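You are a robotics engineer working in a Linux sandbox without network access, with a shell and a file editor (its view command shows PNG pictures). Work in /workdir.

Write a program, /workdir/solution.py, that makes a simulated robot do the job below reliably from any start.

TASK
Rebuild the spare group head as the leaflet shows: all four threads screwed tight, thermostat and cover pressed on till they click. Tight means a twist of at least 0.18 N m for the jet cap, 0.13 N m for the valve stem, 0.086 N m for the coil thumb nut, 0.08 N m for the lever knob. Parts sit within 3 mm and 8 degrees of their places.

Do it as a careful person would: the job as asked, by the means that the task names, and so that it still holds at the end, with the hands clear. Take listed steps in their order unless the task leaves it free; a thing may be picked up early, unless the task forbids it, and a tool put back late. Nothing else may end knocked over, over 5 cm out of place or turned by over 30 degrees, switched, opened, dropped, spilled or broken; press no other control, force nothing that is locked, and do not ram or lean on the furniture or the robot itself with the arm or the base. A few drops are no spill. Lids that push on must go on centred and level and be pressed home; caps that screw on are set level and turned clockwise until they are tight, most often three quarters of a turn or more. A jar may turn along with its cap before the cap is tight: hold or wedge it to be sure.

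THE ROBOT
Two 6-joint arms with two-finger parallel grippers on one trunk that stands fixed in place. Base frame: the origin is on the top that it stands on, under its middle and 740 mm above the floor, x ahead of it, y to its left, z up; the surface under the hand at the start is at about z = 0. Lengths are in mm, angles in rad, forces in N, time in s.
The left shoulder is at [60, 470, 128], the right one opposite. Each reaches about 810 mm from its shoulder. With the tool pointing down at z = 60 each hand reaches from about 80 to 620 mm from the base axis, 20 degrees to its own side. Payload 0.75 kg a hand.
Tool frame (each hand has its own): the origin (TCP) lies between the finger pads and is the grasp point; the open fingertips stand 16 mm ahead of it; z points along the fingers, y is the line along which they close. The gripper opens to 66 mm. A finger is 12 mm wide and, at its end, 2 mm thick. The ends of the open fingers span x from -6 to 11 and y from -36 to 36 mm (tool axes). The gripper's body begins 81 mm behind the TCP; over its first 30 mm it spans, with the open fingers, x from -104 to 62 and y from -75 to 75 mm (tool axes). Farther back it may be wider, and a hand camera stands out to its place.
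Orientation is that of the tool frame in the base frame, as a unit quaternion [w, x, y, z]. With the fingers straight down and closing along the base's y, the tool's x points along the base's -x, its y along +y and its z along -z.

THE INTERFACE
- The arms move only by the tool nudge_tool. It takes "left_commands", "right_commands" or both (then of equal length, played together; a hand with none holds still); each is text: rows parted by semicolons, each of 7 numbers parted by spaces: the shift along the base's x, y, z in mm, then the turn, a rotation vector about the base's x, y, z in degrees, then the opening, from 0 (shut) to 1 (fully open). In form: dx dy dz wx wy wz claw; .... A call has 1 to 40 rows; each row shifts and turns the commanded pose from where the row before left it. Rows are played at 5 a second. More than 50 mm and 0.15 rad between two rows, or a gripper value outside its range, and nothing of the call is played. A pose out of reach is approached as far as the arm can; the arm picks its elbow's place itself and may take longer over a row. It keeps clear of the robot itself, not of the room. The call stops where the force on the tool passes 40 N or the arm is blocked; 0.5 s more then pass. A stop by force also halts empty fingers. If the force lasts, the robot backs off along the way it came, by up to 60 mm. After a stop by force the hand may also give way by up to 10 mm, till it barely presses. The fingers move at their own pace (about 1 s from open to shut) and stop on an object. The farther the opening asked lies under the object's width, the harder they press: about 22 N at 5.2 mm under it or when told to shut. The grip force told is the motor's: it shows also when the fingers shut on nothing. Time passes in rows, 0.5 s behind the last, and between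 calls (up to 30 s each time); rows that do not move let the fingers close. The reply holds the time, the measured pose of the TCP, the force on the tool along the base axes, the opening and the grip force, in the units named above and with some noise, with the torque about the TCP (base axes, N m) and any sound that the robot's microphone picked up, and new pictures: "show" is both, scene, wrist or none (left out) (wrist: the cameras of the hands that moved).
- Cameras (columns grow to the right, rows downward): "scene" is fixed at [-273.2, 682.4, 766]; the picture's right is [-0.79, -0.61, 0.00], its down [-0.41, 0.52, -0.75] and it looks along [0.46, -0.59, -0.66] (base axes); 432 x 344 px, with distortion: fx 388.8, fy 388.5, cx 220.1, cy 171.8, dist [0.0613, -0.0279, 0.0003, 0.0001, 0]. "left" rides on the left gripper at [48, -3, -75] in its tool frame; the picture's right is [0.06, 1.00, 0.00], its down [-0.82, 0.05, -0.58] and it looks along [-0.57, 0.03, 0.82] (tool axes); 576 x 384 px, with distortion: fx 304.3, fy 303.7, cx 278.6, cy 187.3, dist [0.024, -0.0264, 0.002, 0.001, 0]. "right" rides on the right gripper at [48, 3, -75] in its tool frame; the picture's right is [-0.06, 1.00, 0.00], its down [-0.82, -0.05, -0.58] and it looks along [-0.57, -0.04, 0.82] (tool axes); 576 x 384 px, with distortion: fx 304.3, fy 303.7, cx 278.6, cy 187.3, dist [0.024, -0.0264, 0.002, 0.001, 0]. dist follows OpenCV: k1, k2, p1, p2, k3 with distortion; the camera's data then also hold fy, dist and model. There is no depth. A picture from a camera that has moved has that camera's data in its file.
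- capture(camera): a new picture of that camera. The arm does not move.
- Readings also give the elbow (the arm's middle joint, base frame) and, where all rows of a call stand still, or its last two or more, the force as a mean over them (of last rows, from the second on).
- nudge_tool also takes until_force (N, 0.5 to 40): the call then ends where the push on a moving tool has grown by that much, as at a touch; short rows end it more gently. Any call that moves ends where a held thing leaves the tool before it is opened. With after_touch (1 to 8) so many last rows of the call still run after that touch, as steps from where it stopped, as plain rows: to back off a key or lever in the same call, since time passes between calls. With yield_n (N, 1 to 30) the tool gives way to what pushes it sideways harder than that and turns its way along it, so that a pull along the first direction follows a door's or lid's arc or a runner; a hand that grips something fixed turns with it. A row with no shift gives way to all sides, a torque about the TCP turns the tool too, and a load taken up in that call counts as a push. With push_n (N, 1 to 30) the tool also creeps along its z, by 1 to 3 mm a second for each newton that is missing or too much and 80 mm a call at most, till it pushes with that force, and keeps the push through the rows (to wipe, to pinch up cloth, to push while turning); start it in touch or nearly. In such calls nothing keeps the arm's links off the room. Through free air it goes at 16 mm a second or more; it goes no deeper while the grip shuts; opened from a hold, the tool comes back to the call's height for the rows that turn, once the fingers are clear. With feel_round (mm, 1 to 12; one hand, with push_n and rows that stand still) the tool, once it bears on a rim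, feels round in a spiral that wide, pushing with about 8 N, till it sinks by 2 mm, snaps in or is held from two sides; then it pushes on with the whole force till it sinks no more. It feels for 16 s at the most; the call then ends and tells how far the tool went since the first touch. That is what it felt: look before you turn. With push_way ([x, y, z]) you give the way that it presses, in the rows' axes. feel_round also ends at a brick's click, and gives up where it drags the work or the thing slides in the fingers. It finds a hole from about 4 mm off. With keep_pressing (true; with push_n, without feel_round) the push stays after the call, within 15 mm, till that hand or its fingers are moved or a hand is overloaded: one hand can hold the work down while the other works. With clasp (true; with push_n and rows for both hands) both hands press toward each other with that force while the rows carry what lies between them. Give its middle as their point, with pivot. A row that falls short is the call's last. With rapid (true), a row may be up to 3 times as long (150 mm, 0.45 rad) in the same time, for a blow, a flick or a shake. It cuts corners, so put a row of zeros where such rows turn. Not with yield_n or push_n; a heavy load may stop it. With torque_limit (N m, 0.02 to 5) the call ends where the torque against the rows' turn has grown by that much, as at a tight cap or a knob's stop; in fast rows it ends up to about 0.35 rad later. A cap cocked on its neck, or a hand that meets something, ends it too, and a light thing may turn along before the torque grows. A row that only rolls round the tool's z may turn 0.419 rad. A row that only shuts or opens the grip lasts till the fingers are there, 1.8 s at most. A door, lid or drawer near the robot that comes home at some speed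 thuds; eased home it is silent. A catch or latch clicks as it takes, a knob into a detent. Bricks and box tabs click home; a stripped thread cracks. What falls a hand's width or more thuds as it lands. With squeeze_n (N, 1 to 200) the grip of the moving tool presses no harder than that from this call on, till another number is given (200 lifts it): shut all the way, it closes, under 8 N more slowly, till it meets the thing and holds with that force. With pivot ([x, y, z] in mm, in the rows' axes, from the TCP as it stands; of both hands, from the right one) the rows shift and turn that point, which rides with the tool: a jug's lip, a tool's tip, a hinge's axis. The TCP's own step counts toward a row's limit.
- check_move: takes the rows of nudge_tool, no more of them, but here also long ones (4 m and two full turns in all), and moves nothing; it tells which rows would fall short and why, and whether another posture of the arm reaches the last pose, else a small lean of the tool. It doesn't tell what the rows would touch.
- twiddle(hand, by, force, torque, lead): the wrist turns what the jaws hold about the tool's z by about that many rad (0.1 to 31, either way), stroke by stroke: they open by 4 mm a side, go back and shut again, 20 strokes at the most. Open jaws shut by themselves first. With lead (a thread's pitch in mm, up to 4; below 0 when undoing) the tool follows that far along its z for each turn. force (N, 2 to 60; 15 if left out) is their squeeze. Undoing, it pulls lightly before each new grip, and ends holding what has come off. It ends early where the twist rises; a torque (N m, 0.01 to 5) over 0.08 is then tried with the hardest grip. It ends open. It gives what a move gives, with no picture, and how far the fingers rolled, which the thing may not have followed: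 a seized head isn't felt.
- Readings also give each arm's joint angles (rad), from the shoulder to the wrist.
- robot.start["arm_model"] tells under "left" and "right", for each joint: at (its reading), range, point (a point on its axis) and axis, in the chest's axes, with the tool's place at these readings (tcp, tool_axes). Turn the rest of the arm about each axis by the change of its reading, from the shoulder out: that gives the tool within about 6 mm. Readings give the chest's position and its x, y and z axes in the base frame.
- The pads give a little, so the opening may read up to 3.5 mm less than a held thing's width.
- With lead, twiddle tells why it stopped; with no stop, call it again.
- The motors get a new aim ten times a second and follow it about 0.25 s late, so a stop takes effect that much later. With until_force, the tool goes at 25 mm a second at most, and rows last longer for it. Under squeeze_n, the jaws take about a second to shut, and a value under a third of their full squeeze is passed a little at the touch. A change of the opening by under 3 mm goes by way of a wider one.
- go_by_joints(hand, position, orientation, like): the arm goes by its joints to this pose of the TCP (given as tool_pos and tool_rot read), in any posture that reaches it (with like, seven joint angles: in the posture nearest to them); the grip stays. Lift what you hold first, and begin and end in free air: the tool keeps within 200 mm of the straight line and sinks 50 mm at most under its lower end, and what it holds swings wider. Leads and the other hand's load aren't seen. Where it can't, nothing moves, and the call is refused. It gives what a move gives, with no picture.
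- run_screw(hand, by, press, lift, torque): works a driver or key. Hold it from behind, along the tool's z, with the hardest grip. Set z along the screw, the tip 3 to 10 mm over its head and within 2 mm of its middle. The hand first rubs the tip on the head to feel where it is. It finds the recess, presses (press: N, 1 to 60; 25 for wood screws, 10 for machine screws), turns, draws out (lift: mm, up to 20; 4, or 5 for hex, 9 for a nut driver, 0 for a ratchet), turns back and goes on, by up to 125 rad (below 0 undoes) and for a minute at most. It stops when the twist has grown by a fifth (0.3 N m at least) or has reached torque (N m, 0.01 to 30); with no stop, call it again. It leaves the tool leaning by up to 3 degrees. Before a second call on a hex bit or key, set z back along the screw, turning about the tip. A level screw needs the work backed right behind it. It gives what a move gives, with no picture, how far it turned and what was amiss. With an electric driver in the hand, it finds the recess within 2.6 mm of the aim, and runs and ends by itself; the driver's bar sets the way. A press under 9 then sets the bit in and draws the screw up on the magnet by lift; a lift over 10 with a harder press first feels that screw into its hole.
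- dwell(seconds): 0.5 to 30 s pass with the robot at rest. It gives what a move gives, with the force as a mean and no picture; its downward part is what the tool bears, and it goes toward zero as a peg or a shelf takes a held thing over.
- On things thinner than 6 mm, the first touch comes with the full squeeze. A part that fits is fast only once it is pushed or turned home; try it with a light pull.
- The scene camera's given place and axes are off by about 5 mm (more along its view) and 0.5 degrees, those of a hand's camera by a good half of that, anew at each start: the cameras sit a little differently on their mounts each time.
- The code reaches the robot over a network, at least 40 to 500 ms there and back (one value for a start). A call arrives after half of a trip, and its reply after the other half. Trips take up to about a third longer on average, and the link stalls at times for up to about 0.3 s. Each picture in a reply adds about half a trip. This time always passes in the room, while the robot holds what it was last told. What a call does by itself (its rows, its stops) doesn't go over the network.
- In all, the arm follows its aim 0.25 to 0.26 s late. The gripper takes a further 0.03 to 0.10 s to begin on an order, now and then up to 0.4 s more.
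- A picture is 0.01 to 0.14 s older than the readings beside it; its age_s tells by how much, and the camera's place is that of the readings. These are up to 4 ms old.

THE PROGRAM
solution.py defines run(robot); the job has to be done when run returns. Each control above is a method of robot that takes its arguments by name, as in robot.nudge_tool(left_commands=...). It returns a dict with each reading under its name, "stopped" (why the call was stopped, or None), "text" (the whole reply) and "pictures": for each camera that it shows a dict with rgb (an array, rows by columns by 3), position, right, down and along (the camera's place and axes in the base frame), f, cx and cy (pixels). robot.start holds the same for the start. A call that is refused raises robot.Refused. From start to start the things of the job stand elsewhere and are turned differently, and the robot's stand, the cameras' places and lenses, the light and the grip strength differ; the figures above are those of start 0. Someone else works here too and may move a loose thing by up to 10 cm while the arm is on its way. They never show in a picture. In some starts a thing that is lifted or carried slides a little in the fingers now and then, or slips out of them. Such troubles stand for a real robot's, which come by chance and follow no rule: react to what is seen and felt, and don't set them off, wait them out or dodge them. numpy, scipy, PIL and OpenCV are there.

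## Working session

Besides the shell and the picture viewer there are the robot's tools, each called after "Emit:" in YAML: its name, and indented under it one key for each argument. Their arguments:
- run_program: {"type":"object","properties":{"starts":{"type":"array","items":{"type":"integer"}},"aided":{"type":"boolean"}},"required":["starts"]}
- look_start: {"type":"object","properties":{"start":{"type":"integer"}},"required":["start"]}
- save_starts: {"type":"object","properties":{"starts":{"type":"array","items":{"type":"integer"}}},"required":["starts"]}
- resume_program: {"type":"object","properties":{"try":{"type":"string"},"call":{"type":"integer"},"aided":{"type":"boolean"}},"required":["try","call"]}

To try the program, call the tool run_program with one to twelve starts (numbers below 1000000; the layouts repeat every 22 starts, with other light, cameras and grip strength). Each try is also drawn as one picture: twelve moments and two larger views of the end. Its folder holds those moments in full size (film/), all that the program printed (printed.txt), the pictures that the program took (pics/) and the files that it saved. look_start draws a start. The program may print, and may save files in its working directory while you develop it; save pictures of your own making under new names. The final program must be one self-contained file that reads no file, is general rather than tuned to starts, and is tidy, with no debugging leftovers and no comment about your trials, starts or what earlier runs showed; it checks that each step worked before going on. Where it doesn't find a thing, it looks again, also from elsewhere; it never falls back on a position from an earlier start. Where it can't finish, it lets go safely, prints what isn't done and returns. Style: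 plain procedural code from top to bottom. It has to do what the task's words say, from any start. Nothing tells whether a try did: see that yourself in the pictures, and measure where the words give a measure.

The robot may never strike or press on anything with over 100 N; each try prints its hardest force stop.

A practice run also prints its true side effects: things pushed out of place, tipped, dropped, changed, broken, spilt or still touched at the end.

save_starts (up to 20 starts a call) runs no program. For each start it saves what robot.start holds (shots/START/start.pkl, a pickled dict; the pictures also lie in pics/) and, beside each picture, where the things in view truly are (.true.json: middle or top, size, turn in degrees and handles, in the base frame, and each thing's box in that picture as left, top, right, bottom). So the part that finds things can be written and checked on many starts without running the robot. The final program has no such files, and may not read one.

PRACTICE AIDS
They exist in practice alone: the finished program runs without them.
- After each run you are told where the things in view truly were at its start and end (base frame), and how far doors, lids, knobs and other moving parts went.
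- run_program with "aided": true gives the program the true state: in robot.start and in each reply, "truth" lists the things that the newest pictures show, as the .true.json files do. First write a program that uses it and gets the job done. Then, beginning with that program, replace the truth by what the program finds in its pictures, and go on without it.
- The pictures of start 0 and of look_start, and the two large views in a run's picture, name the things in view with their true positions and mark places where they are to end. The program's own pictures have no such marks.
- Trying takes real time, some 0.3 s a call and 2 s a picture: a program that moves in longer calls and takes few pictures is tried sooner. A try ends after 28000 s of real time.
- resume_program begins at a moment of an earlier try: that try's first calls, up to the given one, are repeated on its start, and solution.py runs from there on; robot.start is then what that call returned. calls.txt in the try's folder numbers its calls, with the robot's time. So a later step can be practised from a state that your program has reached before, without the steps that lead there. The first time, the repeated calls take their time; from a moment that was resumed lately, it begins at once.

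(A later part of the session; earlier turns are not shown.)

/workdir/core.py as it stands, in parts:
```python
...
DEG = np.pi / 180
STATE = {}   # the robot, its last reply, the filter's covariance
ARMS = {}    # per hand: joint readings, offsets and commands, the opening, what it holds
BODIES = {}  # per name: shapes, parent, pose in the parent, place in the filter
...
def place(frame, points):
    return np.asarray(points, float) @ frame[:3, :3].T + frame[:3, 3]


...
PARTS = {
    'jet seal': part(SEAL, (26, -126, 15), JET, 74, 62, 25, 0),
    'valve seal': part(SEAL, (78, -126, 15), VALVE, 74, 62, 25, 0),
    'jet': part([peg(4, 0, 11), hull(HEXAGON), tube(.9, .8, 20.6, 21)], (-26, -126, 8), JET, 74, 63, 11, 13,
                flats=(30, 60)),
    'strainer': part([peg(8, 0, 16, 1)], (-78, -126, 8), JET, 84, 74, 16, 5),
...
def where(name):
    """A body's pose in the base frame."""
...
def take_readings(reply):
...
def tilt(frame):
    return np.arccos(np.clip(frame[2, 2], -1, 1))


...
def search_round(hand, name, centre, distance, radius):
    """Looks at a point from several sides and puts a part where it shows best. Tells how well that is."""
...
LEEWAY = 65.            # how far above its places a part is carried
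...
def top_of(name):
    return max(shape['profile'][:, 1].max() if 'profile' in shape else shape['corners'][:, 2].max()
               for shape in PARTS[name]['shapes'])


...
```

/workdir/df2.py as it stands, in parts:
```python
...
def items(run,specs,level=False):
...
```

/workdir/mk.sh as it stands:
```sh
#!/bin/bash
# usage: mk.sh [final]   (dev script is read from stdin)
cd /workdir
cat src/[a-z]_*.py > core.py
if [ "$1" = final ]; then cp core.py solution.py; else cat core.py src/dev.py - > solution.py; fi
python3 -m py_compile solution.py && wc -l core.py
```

Emit:
run_program:
  starts: [22,23,24,25,26,27,28,29,30,31,32,33]
  aided: true

```text
start 22: the program ran to its end; ended at 293 s after 147 calls; force stops 0; side effects: none; picture: runs/021_start22/film.png
truly, at the start (base frame, mm): spare group head middle [143.0, 5.0, 50.0], turned -90.0 degrees; red seal middle [12.0, 239.0, 17.0], turned -90.0 degrees; red seal middle [12.0, 187.0, 17.0], turned -90.0 degrees; brass jet middle [12.0, 291.0, 19.0], turned -90.0 degrees; mesh strainer middle [12.0, 343.0, 16.0], turned -90.0 degrees; valve plunger middle [68.0, 291.0, 25.0], turned -90.0 degrees; heater cartridge middle [124.0, 343.0, 27.0], turned -90.0 degrees; heater cartridge middle [124.0, 291.0, 27.0], turned -90.0 degrees; temperature probe middle [124.0, 239.0, 28.0], turned -90.0 degrees; solenoid coil middle [190.0, 333.0, 24.0], turned -90.0 degrees; thick washer middle [190.0, 270.0, 17.0], turned -90.0 degrees; chrome jacket middle [220.0, -245.0, 48.0], turned -90.0 degrees; jet cap middle [68.0, 343.0, 23.0], turned -90.0 degrees; valve stem middle [68.0, 187.0, 38.0], turned -90.0 degrees; safety thermostat middle [124.0, 187.0, 18.0], turned -90.0 degrees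; coil thumb nut middle [190.0, 210.0, 14.0], turned -90.0 degrees
truly, at the end (base frame, mm): spare group head middle [143.0, 5.0, 50.0], turned -90.0 degrees; red seal middle [11.0, 242.0, 17.0], turned -90.0 degrees; red seal middle [11.0, 190.0, 17.0], turned -90.0 degrees; brass jet middle [-38.0, 256.0, 5.0], turned 157.0 degrees; mesh strainer middle [11.0, 346.0, 16.0], turned -90.0 degrees; valve plunger middle [93.0, 224.0, 25.0], turned -90.0 degrees; valve spring middle [67.0, 242.0, 15.0], turned -90.0 degrees; heater cartridge middle [123.0, 346.0, 27.0], turned -94.0 degrees; heater cartridge middle [123.0, 294.0, 27.0], turned -90.0 degrees; temperature probe middle [123.0, 242.0, 28.0], turned -90.0 degrees; solenoid coil middle [186.0, 333.0, 24.0], turned -91.0 degrees; thick washer middle [172.0, 293.0, 10.0], turned 173.0 degrees; chrome jacket middle [220.0, -245.0, 48.0], turned -90.0 degrees; jet cap middle [67.0, 346.0, 23.0], turned -90.0 degrees; valve stem middle [67.0, 190.0, 38.0], turned -90.0 degrees; safety thermostat middle [123.0, 190.0, 18.0], turned -90.0 degrees

start 23: the program ran to its end; ended at 277 s after 155 calls; force stops 0; side effects: none; picture: runs/021_start23/film.png
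truly, at the start (base frame, mm): spare group head middle [147.0, 15.0, 50.0], turned -81.0 degrees; red seal middle [12.0, 239.0, 17.0], turned -90.0 degrees; red seal middle [12.0, 187.0, 17.0], turned -90.0 degrees; brass jet middle [12.0, 291.0, 19.0], turned -90.0 degrees; mesh strainer middle [12.0, 343.0, 16.0], turned -90.0 degrees; valve plunger middle [68.0, 291.0, 25.0], turned -90.0 degrees; valve spring middle [68.0, 239.0, 15.0], turned -90.0 degrees; heater cartridge middle [124.0, 343.0, 27.0], turned -90.0 degrees; heater cartridge middle [124.0, 291.0, 27.0], turned -90.0 degrees; temperature probe middle [124.0, 239.0, 28.0], turned -90.0 degrees; solenoid coil middle [190.0, 333.0, 24.0], turned -90.0 degrees; thick washer middle [190.0, 270.0, 17.0], turned -90.0 degrees; chrome jacket middle [215.0, -245.0, 48.0], turned -94.0 degrees; jet cap middle [68.0, 343.0, 23.0], turned -90.0 degrees; valve stem middle [68.0, 187.0, 38.0], turned -90.0 degrees; safety thermostat middle [124.0, 187.0, 18.0], turned -90.0 degrees
truly, at the end (base frame, mm): spare group head middle [147.0, 15.0, 50.0], turned -81.0 degrees; red seal middle [11.0, 245.0, 17.0], turned -90.0 degrees; red seal middle [41.0, 163.0, 10.0], turned -90.0 degrees; brass jet middle [12.0, 293.0, 19.0], turned -90.0 degrees; mesh strainer middle [12.0, 345.0, 16.0], turned -90.0 degrees; valve plunger middle [68.0, 293.0, 25.0], turned -90.0 degrees; valve spring middle [67.0, 241.0, 15.0], turned -87.0 degrees; heater cartridge middle [124.0, 345.0, 27.0], turned -90.0 degrees; heater cartridge middle [124.0, 293.0, 27.0], turned -98.0 degrees; temperature probe middle [144.0, 241.0, 20.0], turned -90.0 degrees; solenoid coil middle [190.0, 335.0, 24.0], turned -90.0 degrees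; thick washer middle [189.0, 272.0, 17.0], turned -90.0 degrees; chrome jacket middle [191.0, -257.0, 48.0], turned -97.0 degrees; jet cap middle [87.0, 243.0, 23.0], turned -88.0 degrees; valve stem middle [67.0, 189.0, 38.0], turned -90.0 degrees; coil thumb nut middle [189.0, 212.0, 14.0], turned -90.0 degrees

start 24: the program ran to its end; ended at 278 s after 163 calls; force stops 0; side effects: none; picture: runs/021_start24/film.png
truly, at the start (base frame, mm): spare group head middle [175.0, 12.0, 50.0], turned -85.0 degrees; red seal middle [12.0, 239.0, 17.0], turned -90.0 degrees; red seal middle [12.0, 187.0, 17.0], turned -90.0 degrees; brass jet middle [12.0, 291.0, 19.0], turned -90.0 degrees; mesh strainer middle [12.0, 343.0, 16.0], turned -90.0 degrees; valve plunger middle [68.0, 291.0, 25.0], turned -90.0 degrees; valve spring middle [68.0, 239.0, 15.0], turned -90.0 degrees; heater cartridge middle [124.0, 343.0, 27.0], turned -90.0 degrees; heater cartridge middle [124.0, 291.0, 27.0], turned -90.0 degrees; temperature probe middle [124.0, 239.0, 28.0], turned -90.0 degrees; solenoid coil middle [190.0, 333.0, 24.0], turned -90.0 degrees; thick washer middle [190.0, 270.0, 17.0], turned -90.0 degrees; chrome jacket middle [217.0, -240.0, 48.0], turned -91.0 degrees; jet cap middle [68.0, 343.0, 23.0], turned -90.0 degrees; valve stem middle [68.0, 187.0, 38.0], turned -90.0 degrees; safety thermostat middle [124.0, 187.0, 18.0], turned -90.0 degrees
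truly, at the end (base frame, mm): spare group head middle [175.0, 12.0, 50.0], turned -85.0 degrees; red seal middle [16.0, 235.0, 16.0], turned -92.0 degrees; red seal middle [11.0, 189.0, 17.0], turned -90.0 degrees; brass jet middle [12.0, 293.0, 19.0], turned -90.0 degrees; mesh strainer middle [12.0, 345.0, 16.0], turned -90.0 degrees; valve plunger middle [68.0, 293.0, 25.0], turned -90.0 degrees; valve spring middle [68.0, 241.0, 15.0], turned -90.0 degrees; heater cartridge middle [124.0, 345.0, 27.0], turned -90.0 degrees; heater cartridge middle [123.0, 293.0, 27.0], turned -85.0 degrees; temperature probe middle [144.0, 196.0, 15.0], turned -107.0 degrees; solenoid coil middle [190.0, 335.0, 24.0], turned -90.0 degrees; thick washer middle [190.0, 272.0, 17.0], turned -90.0 degrees; chrome jacket middle [187.0, -260.0, 48.0], turned -93.0 degrees; jet cap middle [96.0, 235.0, 22.0], turned 68.0 degrees; valve stem middle [97.0, 109.0, 17.0], turned -85.0 degrees; safety thermostat middle [123.0, 189.0, 18.0], turned -90.0 degrees

start 25: the program ran to its end; ended at 253 s after 144 calls; force stops 0; side effects: none; picture: runs/021_start25/film.png
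truly, at the start (base frame, mm): spare group head middle [155.0, 22.0, 50.0], turned -88.0 degrees; red seal middle [12.0, 239.0, 17.0], turned -90.0 degrees; red seal middle [12.0, 187.0, 17.0], turned -90.0 degrees; brass jet middle [12.0, 291.0, 19.0], turned -90.0 degrees; mesh strainer middle [12.0, 343.0, 16.0], turned -90.0 degrees; valve plunger middle [68.0, 291.0, 25.0], turned -90.0 degrees; valve spring middle [68.0, 239.0, 15.0], turned -90.0 degrees; heater cartridge middle [124.0, 343.0, 27.0], turned -90.0 degrees; heater cartridge middle [124.0, 291.0, 27.0], turned -90.0 degrees; temperature probe middle [124.0, 239.0, 28.0], turned -90.0 degrees; solenoid coil middle [190.0, 333.0, 24.0], turned -90.0 degrees; thick washer middle [190.0, 270.0, 17.0], turned -90.0 degrees; chrome jacket middle [220.0, -245.0, 48.0], turned -90.0 degrees; jet cap middle [68.0, 343.0, 23.0], turned -90.0 degrees; valve stem middle [68.0, 187.0, 38.0], turned -90.0 degrees; safety thermostat middle [124.0, 187.0, 18.0], turned -90.0 degrees
truly, at the end (base frame, mm): spare group head middle [155.0, 22.0, 50.0], turned -88.0 degrees; red seal middle [11.0, 241.0, 17.0], turned -90.0 degrees; red seal middle [11.0, 189.0, 17.0], turned -90.0 degrees; brass jet middle [11.0, 293.0, 19.0], turned -90.0 degrees; mesh strainer middle [13.0, 345.0, 16.0], turned -94.0 degrees; valve plunger middle [67.0, 293.0, 25.0], turned -90.0 degrees; valve spring middle [67.0, 241.0, 15.0], turned -86.0 degrees; heater cartridge middle [123.0, 345.0, 27.0], turned -90.0 degrees; heater cartridge middle [123.0, 293.0, 27.0], turned -90.0 degrees; temperature probe middle [123.0, 241.0, 28.0], turned -90.0 degrees; solenoid coil middle [189.0, 334.0, 24.0], turned -90.0 degrees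; thick washer middle [189.0, 271.0, 17.0], turned -95.0 degrees; chrome jacket middle [220.0, -245.0, 48.0], turned -90.0 degrees; jet cap middle [67.0, 345.0, 23.0], turned -90.0 degrees; valve stem middle [67.0, 189.0, 38.0], turned -90.0 degrees; safety thermostat middle [123.0, 191.0, 18.0], turned -90.0 degrees

start 26: the program ran to its end; ended at 140 s after 64 calls; force stops 0; side effects: none; picture: runs/021_start26/film.png
truly, at the start (base frame, mm): spare group head middle [160.0, -15.0, 50.0], turned -88.0 degrees; red seal middle [12.0, 239.0, 17.0], turned -90.0 degrees; red seal middle [12.0, 187.0, 17.0], turned -90.0 degrees; brass jet middle [12.0, 291.0, 19.0], turned -90.0 degrees; mesh strainer middle [12.0, 343.0, 16.0], turned -90.0 degrees; valve plunger middle [68.0, 291.0, 25.0], turned -90.0 degrees; valve spring middle [68.0, 239.0, 15.0], turned -90.0 degrees; heater cartridge middle [124.0, 343.0, 27.0], turned -90.0 degrees; heater cartridge middle [124.0, 291.0, 27.0], turned -90.0 degrees; temperature probe middle [124.0, 239.0, 28.0], turned -90.0 degrees; solenoid coil middle [190.0, 333.0, 24.0], turned -90.0 degrees; thick washer middle [190.0, 270.0, 17.0], turned -90.0 degrees; chrome jacket middle [224.0, -247.0, 48.0], turned -91.0 degrees; jet cap middle [68.0, 343.0, 23.0], turned -90.0 degrees; valve stem middle [68.0, 187.0, 38.0], turned -90.0 degrees; safety thermostat middle [124.0, 187.0, 18.0], turned -90.0 degrees
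truly, at the end (base frame, mm): spare group head middle [160.0, -15.0, 50.0], turned -88.0 degrees; red seal middle [12.0, 240.0, 17.0], turned -90.0 degrees; red seal middle [12.0, 188.0, 17.0], turned -90.0 degrees; brass jet middle [12.0, 292.0, 19.0], turned -87.0 degrees; mesh strainer middle [12.0, 344.0, 16.0], turned -90.0 degrees; valve plunger middle [68.0, 292.0, 25.0], turned -90.0 degrees; valve spring middle [68.0, 240.0, 15.0], turned -90.0 degrees; heater cartridge middle [124.0, 344.0, 27.0], turned -89.0 degrees; heater cartridge middle [124.0, 292.0, 27.0], turned -90.0 degrees; temperature probe middle [124.0, 240.0, 28.0], turned -90.0 degrees; solenoid coil middle [190.0, 334.0, 24.0], turned -90.0 degrees; thick washer middle [190.0, 271.0, 17.0], turned -90.0 degrees; chrome jacket middle [224.0, -247.0, 48.0], turned -91.0 degrees; jet cap middle [68.0, 344.0, 23.0], turned -90.0 degrees; valve stem middle [68.0, 188.0, 38.0], turned -90.0 degrees; safety thermostat middle [124.0, 188.0, 18.0], turned -90.0 degrees
oint(name + ' ' + ' '.join(x for x in a if isinstance(x, str))); return f(*a, **k)
                                                                                  ~^^^^^^^^^
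  File "solution.py", line 1240, in pick
    come_down(hand, name, grasp)
    ~~~~~~~~~^^^^^^^^^^^^^^^^^^^
  File "solution.py", line 1214, in come_down
    above = pillars([name])[:, 3].max() - (where(name) @ grasp)[2, 3]
                                           ~~~~~~~~~~~~^~~~~~~
ValueError: matmul: Input operand 1 does not have enough dimensions (has 0, gufunc core with signature (n?,k),(k,m?)->(n?,m?) requires 1)

start 27: the program ran to its end; ended at 262 s after 153 calls; force stops 0; side effects: none; picture: runs/021_start27/film.png
truly, at the start (base frame, mm): spare group head middle [167.0, -7.0, 50.0], turned -101.0 degrees; red seal middle [9.0, 246.0, 17.0], turned -91.0 degrees; red seal middle [8.0, 194.0, 17.0], turned -91.0 degrees; brass jet middle [10.0, 298.0, 19.0], turned -91.0 degrees; mesh strainer middle [11.0, 350.0, 16.0], turned -91.0 degrees; valve plunger middle [66.0, 296.0, 25.0], turned -91.0 degrees; valve spring middle [65.0, 244.0, 15.0], turned -91.0 degrees; heater cartridge middle [123.0, 347.0, 27.0], turned -91.0 degrees; heater cartridge middle [122.0, 295.0, 27.0], turned -91.0 degrees; temperature probe middle [121.0, 243.0, 28.0], turned -91.0 degrees; solenoid coil middle [189.0, 336.0, 24.0], turned -91.0 degrees; thick washer middle [188.0, 273.0, 17.0], turned -91.0 degrees; chrome jacket middle [233.0, -248.0, 48.0], turned -90.0 degrees; jet cap middle [67.0, 348.0, 23.0], turned -91.0 degrees; valve stem middle [64.0, 192.0, 38.0], turned -91.0 degrees; safety thermostat middle [120.0, 191.0, 18.0], turned -91.0 degrees
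truly, at the end (base frame, mm): spare group head middle [167.0, -7.0, 50.0], turned -101.0 degrees; red seal middle [9.0, 247.0, 17.0], turned -91.0 degrees; red seal middle [9.0, 193.0, 18.0], turned -93.0 degrees; brass jet middle [10.0, 299.0, 19.0], turned -91.0 degrees; mesh strainer middle [11.0, 351.0, 16.0], turned -91.0 degrees; valve plunger middle [74.0, 260.0, 14.0], turned 69.0 degrees; valve spring middle [65.0, 245.0, 15.0], turned -93.0 degrees; heater cartridge middle [218.0, 313.0, 15.0], turned 169.0 degrees; heater cartridge middle [100.0, 338.0, 15.0], turned -93.0 degrees; temperature probe middle [121.0, 244.0, 28.0], turned -91.0 degrees; solenoid coil middle [184.0, 236.0, 29.0], turned -89.0 degrees; thick washer middle [186.0, 266.0, 16.0], turned -94.0 degrees; chrome jacket middle [233.0, -248.0, 48.0], turned -90.0 degrees; jet cap middle [67.0, 349.0, 23.0], turned -91.0 degrees; valve stem middle [64.0, 193.0, 38.0], turned -91.0 degrees; safety thermostat middle [120.0, 192.0, 18.0], turned -91.0 degrees

start 28: the program ran to its end; ended at 285 s after 161 calls; force stops 0; side effects: none; picture: runs/021_start28/film.png
truly, at the start (base frame, mm): spare group head middle [137.0, 42.0, 50.0], turned -94.0 degrees; red seal middle [12.0, 239.0, 17.0], turned -90.0 degrees; red seal middle [12.0, 187.0, 17.0], turned -90.0 degrees; mesh strainer middle [12.0, 343.0, 16.0], turned -90.0 degrees; valve plunger middle [68.0, 291.0, 25.0], turned -90.0 degrees; heater cartridge middle [124.0, 343.0, 27.0], turned -90.0 degrees; heater cartridge middle [124.0, 291.0, 27.0], turned -90.0 degrees; temperature probe middle [124.0, 239.0, 28.0], turned -90.0 degrees; solenoid coil middle [190.0, 333.0, 24.0], turned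 -90.0 degrees; thick washer middle [190.0, 270.0, 17.0], turned -90.0 degrees; chrome jacket middle [209.0, -246.0, 48.0], turned -90.0 degrees; jet cap middle [68.0, 343.0, 23.0], turned -90.0 degrees; valve stem middle [68.0, 187.0, 38.0], turned -90.0 degrees; safety thermostat middle [124.0, 187.0, 18.0], turned -90.0 degrees; coil thumb nut middle [190.0, 210.0, 14.0], turned -90.0 degrees; group cover middle [51.0, -233.0, 25.0], turned -90.0 degrees
truly, at the end (base frame, mm): spare group head middle [137.0, 42.0, 50.0], turned -94.0 degrees; red seal middle [13.0, 241.0, 17.0], turned -90.0 degrees; red seal middle [13.0, 189.0, 17.0], turned -90.0 degrees; mesh strainer middle [13.0, 345.0, 16.0], turned -90.0 degrees; valve plunger middle [69.0, 293.0, 25.0], turned -90.0 degrees; heater cartridge middle [125.0, 345.0, 27.0], turned -90.0 degrees; heater cartridge middle [125.0, 293.0, 27.0], turned -90.0 degrees; temperature probe middle [125.0, 241.0, 28.0], turned -89.0 degrees; solenoid coil middle [191.0, 334.0, 24.0], turned -90.0 degrees; thick washer middle [191.0, 271.0, 17.0], turned -90.0 degrees; chrome jacket middle [166.0, -167.0, 48.0], turned -83.0 degrees; jet cap middle [71.0, 344.0, 23.0], turned -90.0 degrees; valve stem middle [101.0, 205.0, 19.0], turned 38.0 degrees; safety thermostat middle [124.0, 188.0, 18.0], turned -90.0 degrees; coil thumb nut middle [190.0, 213.0, 14.0], turned -96.0 degrees; group cover middle [51.0, -232.0, 25.0], turned -90.0 degrees

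start 29: the program ran to its end; ended at 312 s after 156 calls; force stops 0; side effects: none; picture: runs/021_start29/film.png
truly, at the start (base frame, mm): spare group head middle [173.0, 14.0, 50.0], turned -85.0 degrees; red seal middle [12.0, 239.0, 17.0], turned -90.0 degrees; red seal middle [12.0, 187.0, 17.0], turned -90.0 degrees; mesh strainer middle [12.0, 343.0, 16.0], turned -90.0 degrees; heater cartridge middle [124.0, 343.0, 27.0], turned -90.0 degrees; heater cartridge middle [124.0, 291.0, 27.0], turned -90.0 degrees; temperature probe middle [124.0, 239.0, 28.0], turned -90.0 degrees; solenoid coil middle [190.0, 333.0, 24.0], turned -90.0 degrees; thick washer middle [190.0, 270.0, 17.0], turned -90.0 degrees; chrome jacket middle [215.0, -270.0, 48.0], turned -99.0 degrees; jet cap middle [68.0, 343.0, 23.0], turned -90.0 degrees; valve stem middle [68.0, 187.0, 38.0], turned -90.0 degrees; safety thermostat middle [124.0, 187.0, 18.0], turned -90.0 degrees; coil thumb nut middle [190.0, 210.0, 14.0], turned -90.0 degrees; group cover middle [61.0, -231.0, 25.0], turned -99.0 degrees; lever knob middle [260.0, 210.0, 27.0], turned -90.0 degrees
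truly, at the end (base frame, mm): spare group head middle [173.0, 14.0, 50.0], turned -85.0 degrees; red seal middle [12.0, 241.0, 17.0], turned -90.0 degrees; red seal middle [12.0, 189.0, 17.0], turned -90.0 degrees; brass jet middle [11.0, 294.0, 19.0], turned -87.0 degrees; mesh strainer middle [14.0, 348.0, 16.0], turned -93.0 degrees; valve plunger middle [68.0, 293.0, 25.0], turned -90.0 degrees; heater cartridge middle [124.0, 293.0, 27.0], turned -90.0 degrees; temperature probe middle [124.0, 241.0, 28.0], turned -90.0 degrees; solenoid coil middle [190.0, 335.0, 24.0], turned -90.0 degrees; thick washer middle [190.0, 272.0, 17.0], turned -96.0 degrees; chrome jacket middle [215.0, -270.0, 48.0], turned -99.0 degrees; jet cap middle [68.0, 345.0, 23.0], turned -90.0 degrees; valve stem middle [67.0, 189.0, 38.0], turned -90.0 degrees; safety thermostat middle [122.0, 192.0, 18.0], turned -90.0 degrees; coil thumb nut middle [190.0, 212.0, 14.0], turned -90.0 degrees; group cover middle [61.0, -236.0, 25.0], turned -98.0 degrees

start 30: the program ran to its end; ended at 284 s after 156 calls; force stops 0; side effects: none; picture: runs/021_start30/film.png
truly, at the start (base frame, mm): spare group head middle [169.0, -17.0, 50.0], turned -92.0 degrees; red seal middle [12.0, 239.0, 17.0], turned -90.0 degrees; red seal middle [12.0, 187.0, 17.0], turned -90.0 degrees; brass jet middle [12.0, 291.0, 19.0], turned -90.0 degrees; mesh strainer middle [12.0, 343.0, 16.0], turned -90.0 degrees; valve plunger middle [68.0, 291.0, 25.0], turned -90.0 degrees; valve spring middle [68.0, 239.0, 15.0], turned -90.0 degrees; heater cartridge middle [124.0, 343.0, 27.0], turned -90.0 degrees; heater cartridge middle [124.0, 291.0, 27.0], turned -90.0 degrees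; temperature probe middle [124.0, 239.0, 28.0], turned -90.0 degrees; solenoid coil middle [190.0, 333.0, 24.0], turned -90.0 degrees; thick washer middle [190.0, 270.0, 17.0], turned -90.0 degrees; chrome jacket middle [223.0, -241.0, 48.0], turned -89.0 degrees; jet cap middle [68.0, 343.0, 23.0], turned -90.0 degrees; valve stem middle [68.0, 187.0, 38.0], turned -90.0 degrees; safety thermostat middle [124.0, 187.0, 18.0], turned -90.0 degrees
truly, at the end (base frame, mm): spare group head middle [169.0, -17.0, 50.0], turned -92.0 degrees; red seal middle [11.0, 240.0, 17.0], turned -90.0 degrees; red seal middle [11.0, 188.0, 17.0], turned -90.0 degrees; brass jet middle [32.0, 258.0, 19.0], turned -90.0 degrees; mesh strainer middle [11.0, 344.0, 16.0], turned -90.0 degrees; valve plunger middle [67.0, 292.0, 25.0], turned -90.0 degrees; valve spring middle [67.0, 240.0, 15.0], turned -77.0 degrees; heater cartridge middle [124.0, 344.0, 27.0], turned -89.0 degrees; heater cartridge middle [123.0, 292.0, 27.0], turned -90.0 degrees; temperature probe middle [123.0, 240.0, 28.0], turned -90.0 degrees; solenoid coil middle [189.0, 333.0, 24.0], turned -90.0 degrees; thick washer middle [175.0, 185.0, 10.0], turned -74.0 degrees; chrome jacket middle [223.0, -241.0, 48.0], turned -89.0 degrees; jet cap middle [67.0, 344.0, 23.0], turned -90.0 degrees; valve stem middle [67.0, 188.0, 38.0], turned -90.0 degrees; safety thermostat middle [122.0, 188.0, 18.0], turned -90.0 degrees

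start 31: the program ran to its end; ended at 284 s after 146 calls; force stops 0; side effects: none; picture: runs/021_start31/film.png
truly, at the start (base frame, mm): spare group head middle [170.0, 7.0, 50.0], turned -63.0 degrees; red seal middle [12.0, 239.0, 17.0], turned -90.0 degrees; red seal middle [12.0, 187.0, 17.0], turned -90.0 degrees; brass jet middle [12.0, 291.0, 19.0], turned -90.0 degrees; mesh strainer middle [12.0, 343.0, 16.0], turned -90.0 degrees; valve plunger middle [68.0, 291.0, 25.0], turned -90.0 degrees; heater cartridge middle [124.0, 343.0, 27.0], turned -90.0 degrees; heater cartridge middle [124.0, 291.0, 27.0], turned -90.0 degrees; temperature probe middle [124.0, 239.0, 28.0], turned -90.0 degrees; solenoid coil middle [190.0, 333.0, 24.0], turned -90.0 degrees; thick washer middle [190.0, 270.0, 17.0], turned -90.0 degrees; chrome jacket middle [225.0, -265.0, 48.0], turned -95.0 degrees; jet cap middle [68.0, 343.0, 23.0], turned -90.0 degrees; valve stem middle [68.0, 187.0, 38.0], turned -90.0 degrees; safety thermostat middle [124.0, 187.0, 18.0], turned -90.0 degrees; coil thumb nut middle [190.0, 210.0, 14.0], turned -90.0 degrees
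truly, at the end (base frame, mm): spare group head middle [170.0, 7.0, 50.0], turned -63.0 degrees; red seal middle [12.0, 242.0, 17.0], turned -90.0 degrees; red seal middle [12.0, 191.0, 18.0], turned -90.0 degrees; brass jet middle [12.0, 293.0, 19.0], turned -90.0 degrees; mesh strainer middle [12.0, 345.0, 16.0], turned -90.0 degrees; valve plunger middle [80.0, 255.0, 25.0], turned -91.0 degrees; valve spring middle [68.0, 241.0, 15.0], turned -90.0 degrees; heater cartridge middle [124.0, 345.0, 27.0], turned -90.0 degrees; heater cartridge middle [142.0, 284.0, 22.0], turned -129.0 degrees; temperature probe middle [124.0, 241.0, 28.0], turned -90.0 degrees; solenoid coil middle [185.0, 333.0, 24.0], turned -88.0 degrees; thick washer middle [190.0, 272.0, 17.0], turned -90.0 degrees; chrome jacket middle [230.0, -241.0, 48.0], turned -100.0 degrees; jet cap middle [68.0, 345.0, 23.0], turned -90.0 degrees; valve stem middle [67.0, 189.0, 38.0], turned -90.0 degrees; safety thermostat middle [123.0, 189.0, 18.0], turned -90.0 degrees

start 32: the program ran to its end; ended at 280 s after 160 calls; force stops 0; side effects: none; picture: runs/021_start32/film.png
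truly, at the start (base frame, mm): spare group head middle [153.0, -15.0, 50.0], turned -91.0 degrees; red seal middle [12.0, 239.0, 17.0], turned -90.0 degrees; red seal middle [12.0, 187.0, 17.0], turned -90.0 degrees; brass jet middle [12.0, 291.0, 19.0], turned -90.0 degrees; mesh strainer middle [12.0, 343.0, 16.0], turned -90.0 degrees; valve plunger middle [68.0, 291.0, 25.0], turned -90.0 degrees; valve spring middle [68.0, 239.0, 15.0], turned -90.0 degrees; heater cartridge middle [124.0, 343.0, 27.0], turned -90.0 degrees; heater cartridge middle [124.0, 291.0, 27.0], turned -90.0 degrees; temperature probe middle [124.0, 239.0, 28.0], turned -90.0 degrees; solenoid coil middle [190.0, 333.0, 24.0], turned -90.0 degrees; thick washer middle [190.0, 270.0, 17.0], turned -90.0 degrees; chrome jacket middle [223.0, -248.0, 48.0], turned -93.0 degrees; jet cap middle [68.0, 343.0, 23.0], turned -90.0 degrees; valve stem middle [68.0, 187.0, 38.0], turned -90.0 degrees; safety thermostat middle [124.0, 187.0, 18.0], turned -90.0 degrees
truly, at the end (base frame, mm): spare group head middle [153.0, -15.0, 50.0], turned -91.0 degrees; red seal middle [12.0, 242.0, 18.0], turned -91.0 degrees; red seal middle [12.0, 189.0, 17.0], turned -90.0 degrees; brass jet middle [12.0, 293.0, 19.0], turned -90.0 degrees; mesh strainer middle [62.0, 262.0, 16.0], turned -83.0 degrees; valve plunger middle [68.0, 293.0, 25.0], turned -90.0 degrees; valve spring middle [68.0, 241.0, 15.0], turned -90.0 degrees; heater cartridge middle [124.0, 345.0, 27.0], turned -90.0 degrees; heater cartridge middle [124.0, 293.0, 27.0], turned -90.0 degrees; temperature probe middle [143.0, 202.0, 15.0], turned -120.0 degrees; solenoid coil middle [190.0, 334.0, 24.0], turned -90.0 degrees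; thick washer middle [190.0, 271.0, 17.0], turned -90.0 degrees; chrome jacket middle [223.0, -248.0, 48.0], turned -93.0 degrees; jet cap middle [69.0, 348.0, 23.0], turned -91.0 degrees; valve stem middle [95.0, 136.0, 30.0], turned -92.0 degrees; safety thermostat middle [124.0, 189.0, 18.0], turned -90.0 degrees

start 33: the program ran to its end; ended at 250 s after 145 calls; force stops 0; side effects: none; picture: runs/021_start33/film.png
truly, at the start (base frame, mm): spare group head middle [149.0, 33.0, 50.0], turned -100.0 degrees; red seal middle [10.0, 235.0, 17.0], turned -90.0 degrees; red seal middle [11.0, 183.0, 17.0], turned -90.0 degrees; brass jet middle [10.0, 287.0, 19.0], turned -90.0 degrees; mesh strainer middle [9.0, 339.0, 16.0], turned -90.0 degrees; valve plunger middle [66.0, 288.0, 25.0], turned -90.0 degrees; valve spring middle [66.0, 236.0, 15.0], turned -90.0 degrees; heater cartridge middle [121.0, 340.0, 27.0], turned -90.0 degrees; heater cartridge middle [122.0, 288.0, 27.0], turned -90.0 degrees; temperature probe middle [122.0, 236.0, 28.0], turned -90.0 degrees; solenoid coil middle [187.0, 331.0, 24.0], turned -90.0 degrees; thick washer middle [188.0, 268.0, 17.0], turned -90.0 degrees; chrome jacket middle [213.0, -249.0, 48.0], turned -93.0 degrees; jet cap middle [65.0, 340.0, 23.0], turned -90.0 degrees; valve stem middle [67.0, 184.0, 38.0], turned -90.0 degrees; safety thermostat middle [123.0, 184.0, 18.0], turned -90.0 degrees
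truly, at the end (base frame, mm): spare group head middle [149.0, 33.0, 50.0], turned -100.0 degrees; red seal middle [43.0, 153.0, 8.0], turned -16.0 degrees; red seal middle [11.0, 184.0, 17.0], turned -90.0 degrees; brass jet middle [10.0, 288.0, 19.0], turned -90.0 degrees; mesh strainer middle [36.0, 280.0, 16.0], turned -93.0 degrees; valve plunger middle [66.0, 288.0, 25.0], turned -90.0 degrees; valve spring middle [66.0, 236.0, 15.0], turned -90.0 degrees; heater cartridge middle [122.0, 341.0, 27.0], turned -90.0 degrees; heater cartridge middle [122.0, 289.0, 27.0], turned -90.0 degrees; temperature probe middle [107.0, 221.0, 20.0], turned -27.0 degrees; solenoid coil middle [188.0, 331.0, 24.0], turned -90.0 degrees; thick washer middle [188.0, 268.0, 17.0], turned -90.0 degrees; chrome jacket middle [213.0, -249.0, 48.0], turned -93.0 degrees; jet cap middle [25.0, 319.0, 23.0], turned -89.0 degrees; valve stem middle [67.0, 185.0, 38.0], turned -89.0 degrees; safety thermostat middle [127.0, 187.0, 18.0], turned -89.0 degrees
```

```bash
cd /workdir; for k in $(seq 22 33); do grep -E "^DROP" runs/021_start$k/log.txt | sed "s/^DROP \(.*\) from/\1 $k/"; done | sort | sed -E 's/\.0//g; s/\. / /g; s/ +/ /g; s/[][,]//g; s/\. / /g'; grep -hE "^##|Error" runs/021_start*/log.txt | cut -c1-100
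```

```text
coil 22 186 332 92 to 186 333 24 d 1 tilt 0 8 40
coil 27 177 256 97 to 184 235 29 d 22 tilt 63 8 49
coil 31 186 330 77 to 185 332 24 d 2 tilt 0 8 40
cover 25  62 -237 53 not seen
cover 29  64 -235 65 to 61 -236 25 d 3 tilt 0 8 42
cover 30  63 -234 59 not seen
first heater 23 120 294 34 to 124 293 27 d 4 tilt 0 8 46
first heater 24 119 292 49 to 123 291 27 d 4 tilt 0 8 46
first heater 27 118 298 41 to 100 338 15 d 44 tilt 90 5 25
first heater 31 122 294 38 to 142 284 22 d 22 tilt 115 6 38
jacket 23  211 -247 32 to 191 -257 48 d 22 tilt 0 8 88
jacket 24  209 -248 53 to 187 -260 48 d 26 tilt 0 8 88
jacket 28  179 -157 89 to 166 -167 48 d 16 tilt 0 8 88
jacket 31  218 -240 99 to 230 -241 48 d 12 tilt 0 8 88
jet 22  13 293 39 to -38 256 5 d 63 tilt 90 -3 13
jet 26  11 289 64 to 12 292 19 d 3 tilt 0 8 29
jet 29  15 294 26 to 11 294 19 d 4 tilt 0 8 29
jet 30  22 257 94 to 32 258 19 d 10 tilt 0 8 29
jet cap 23  89 245 76 to 87 242 23 d 4 tilt 0 8 38
jet cap 24  83 284 70 to 98 233 22 d 53 tilt 90 3 40
jet cap 28  69 341 85 to 70 342 23 d 1 tilt 0 8 38
jet cap 32  64 347 35 to 68 346 23 d 4 tilt 0 8 38
jet seal 23  8 245 49 to 11 245 17 d 3 tilt 19 11 23
jet seal 24  12 232 99 to 16 235 16 d 4 tilt 32 5 27
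jet seal 28  9 242 58 to 13 241 17 d 4 tilt 0 15 19
jet seal 32  9 242 55 to 12 242 18 d 3 tilt 6 14 21
jet seal 33  51 165 77 to 43 153 8 d 15 tilt 149 -2 18
lever knob 22 237 167 77 not seen
lever knob 27 250 215 36 not seen
lever knob 31 255 205 97 not seen
plunger 22  92 223 101 to 93 224 25 d 1 tilt 0 8 41
plunger 27  58 300 49 to 83 282 16 d 31 tilt 108 3 29
plunger 31  81 251 77 to 81 253 25 d 2 tilt 0 8 41
probe 23 119 242 40 to 144 241 20 d 25 tilt 109 8 33
probe 24 121 200 69 to 144 195 15 d 24 tilt 90 7 23
probe 28 122 237 28 to 124 240 28 d 3 tilt 0 8 47
probe 32 120 213 68 to 143 201 15 d 26 tilt 90 6 23
probe 33 120 234 61 to 107 221 20 d 18 tilt 108 5 35
second heater 22 122 345 32 to 123 345 27 d 1 tilt 0 8 46
second heater 26 125 343 44 to 124 344 27 d 2 tilt 0 8 46
second heater 27 125 313 81 to 133 312 27 d 8 tilt 0 8 46
second heater 30 112 346 36 to 124 344 27 d 12 tilt 0 8 46
spring 25  71 239 25 to 68 240 15 d 3 tilt 0 8 22
spring 29  70 242 45 to 65 253 13 d 12 tilt 90 8 18
spring 30  58 240 33 to 68 240 15 d 10 tilt 0 8 22
strainer 25  13 342 25 to 13 344 16 d 2 tilt 0 8 24
strainer 29  15 345 29 to 14 346 16 d 1 tilt 0 8 24
strainer 32  42 262 103 to 62 262 16 d 20 tilt 0 8 24
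strainer 33  34 277 86 to 36 280 16 d 3 tilt 0 8 24
thermostat 25 125 189 41 to 123 190 18 d 3 tilt 0 8 28
thermostat 29 126 190 64 to 122 190 18 d 4 tilt 0 8 28
thermostat 30 115 190 45 to 123 187 18 d 9 tilt 0 8 28
thermostat 33 120 182 42 to 127 187 18 d 9 tilt 0 8 28
thumb nut 25 191 212 37 not seen
thumb nut 28 186 210 66 to 190 213 14 d 5 tilt 0 8 19
thumb nut 33 184 189 73 not seen
valve seal 23  39 162 86 to 42 161 10 d 3 tilt 0 8 12
valve seal 27  0 196 32 to 8 193 18 d 8 tilt 11 13 23
valve seal 31  13 189 35 to 13 190 18 d 1 tilt 8 13 22
valve stem 24  94 152 80 to 97 109 17 d 43 tilt 82 0 35
valve stem 28  88 154 95 to 101 205 19 d 52 tilt 100 -1 38
valve stem 32  93 138 76 to 95 136 30 d 3 tilt 0 0 60
valve stem 33  65 181 45 to 67 185 38 d 5 tilt 0 8 68
washer 22 185 272 62 to 173 291 10 d 22 tilt 180 8 12
washer 25 189 271 46 to 189 271 17 d 1 tilt 0 15 19
washer 29 193 273 43 to 189 271 17 d 4 tilt 0 15 19
washer 30 177 208 81 to 175 185 10 d 23 tilt 0 8 12
ValueError: matmul: Input operand 1 does not have enough dimensions (has 0, gufunc core with signatu
## Trouble: the thumb nut is not where it was  call 75 t234
```

```bash
cd /workdir
grep -E "grasp|^== pick" runs/021_start26/log.txt | tail -3; cat > ofind.py <<'E'
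# offline check of search_round on the dropped parts
import sys,glob,pickle,copy,time,numpy as np
import core; from core import *
np.set_printoptions(suppress=True,precision=0,linewidth=200)
def load(p):
    D=pickle.load(open(p,'rb')); cov,arms,bodies=copy.deepcopy(D['state'])
    STATE.update(cov=cov,random=np.random.default_rng(0),strayed=set(),heard=[],clicked=set()); ARMS.clear(); ARMS.update(arms); BODIES.clear(); BODIES.update(bodies)
    for n,b in BODIES.items():
        if n in PARTS and b['shapes']: b['shapes']=PARTS[n]['shapes']
    return D
def feed(replies):
    def lookouts(hand,target,distance):
        for r in replies: take_readings(r); yield
    core.lookouts=lookouts
def err(D):
    n=D['name']; f=where(n); t=D['truth']; a=tilt(f)/DEG; b=t['tilt']
    if n in('jet seal','valve seal','washer','spring','thumb nut','strainer'): a=min(a,180-a); b=min(b,180-b)
    return norm(place(f,(0,0,top_of(n)/2))-t['centre']),a-b
if __name__=='__main__':
  files=sorted(glob.glob('runs/021_start*/drop_*.pkl'),key=lambda p:p.split('/')[-1])
  i,m=map(int,sys.argv[1:3]); ref=core.refine
  for p in files[i::m]:
    if sys.argv[3:] and not any(a in p for a in sys.argv[3:]): continue
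    D=load(p); n=D['name']; size=PARTS[n]['width']+2*PARTS[n].get('rim',0); out=[]; t0=time.process_time()
    for kind,centre,rad in(('far',D['spot'],125),('near',None,0)):
        if not D[kind]: continue
        if centre is None: centre=np.array(D['truth']['centre'],float)
        R=[]
        def refine(name,*a): q=ref(name,*a); R.append((q,*(err(D) if 'truth' in D else (99,99)))); return q
        core.refine=refine; feed(D[kind]); q=search_round(D['hand'],n,centre,0,rad)
        good=[r[0] for r in R if r[1]<11 and abs(r[2])<15]; bad=[r[0] for r in R if r[1]>14 or abs(r[2])>25]
        out.append('%s T%02d F%02d '%(kind,100*max(good,default=0),100*max(bad,default=0))+('e%2.0f %3.0f'%err(D) if 'truth' in D else '%s %.0f'%(where(n)[:3,3],tilt(where(n))/DEG)))
    print('%-13s %s t%3s'%(n,p[14:16],D.get('truth',{}).get('tilt','?')),*out,'%.0fs'%(time.process_time()-t0),flush=True)
E
cat > of.sh <<'E'
cd /workdir; export OPENBLAS_NUM_THREADS=1 OMP_NUM_THREADS=1; ./mk.sh final >/dev/null
python3 ofind.py 0 2 "$@" > /tmp/of0.txt 2>&1 & python3 ofind.py 1 2 "$@" > /tmp/of1.txt 2>&1; wait; sort /tmp/of0.txt /tmp/of1.txt > /tmp/of.txt
E
chmod +x of.sh; time ./of.sh; paste - - < /tmp/of.txt | sed -E 's/far //g; s/near/|/g; s/ +/ /g'
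```

```text
    pick(hand,name,grasp)
    come_down(hand, name, grasp)
    above = pillars([name])[:, 3].max() - (where(name) @ grasp)[2, 3]
Still running in the background as job /tmp/bash_jobs.1000/48a448fbb1a3 (pid 4965).
```

```bash
cat /tmp/bash_jobs.1000/48a448fbb1a3/rc 2>/dev/null; cat /tmp/of.txt 2>/dev/null | head -80; cd /workdir; wc -l src/*.py
```

```text
  173 src/a_head.py
  138 src/b_things.py
  123 src/c_filter.py
  176 src/d_vision.py
  101 src/dev.py
  308 src/e_motion.py
  222 src/f_find.py
  369 src/g_job.py
 1610 total
```

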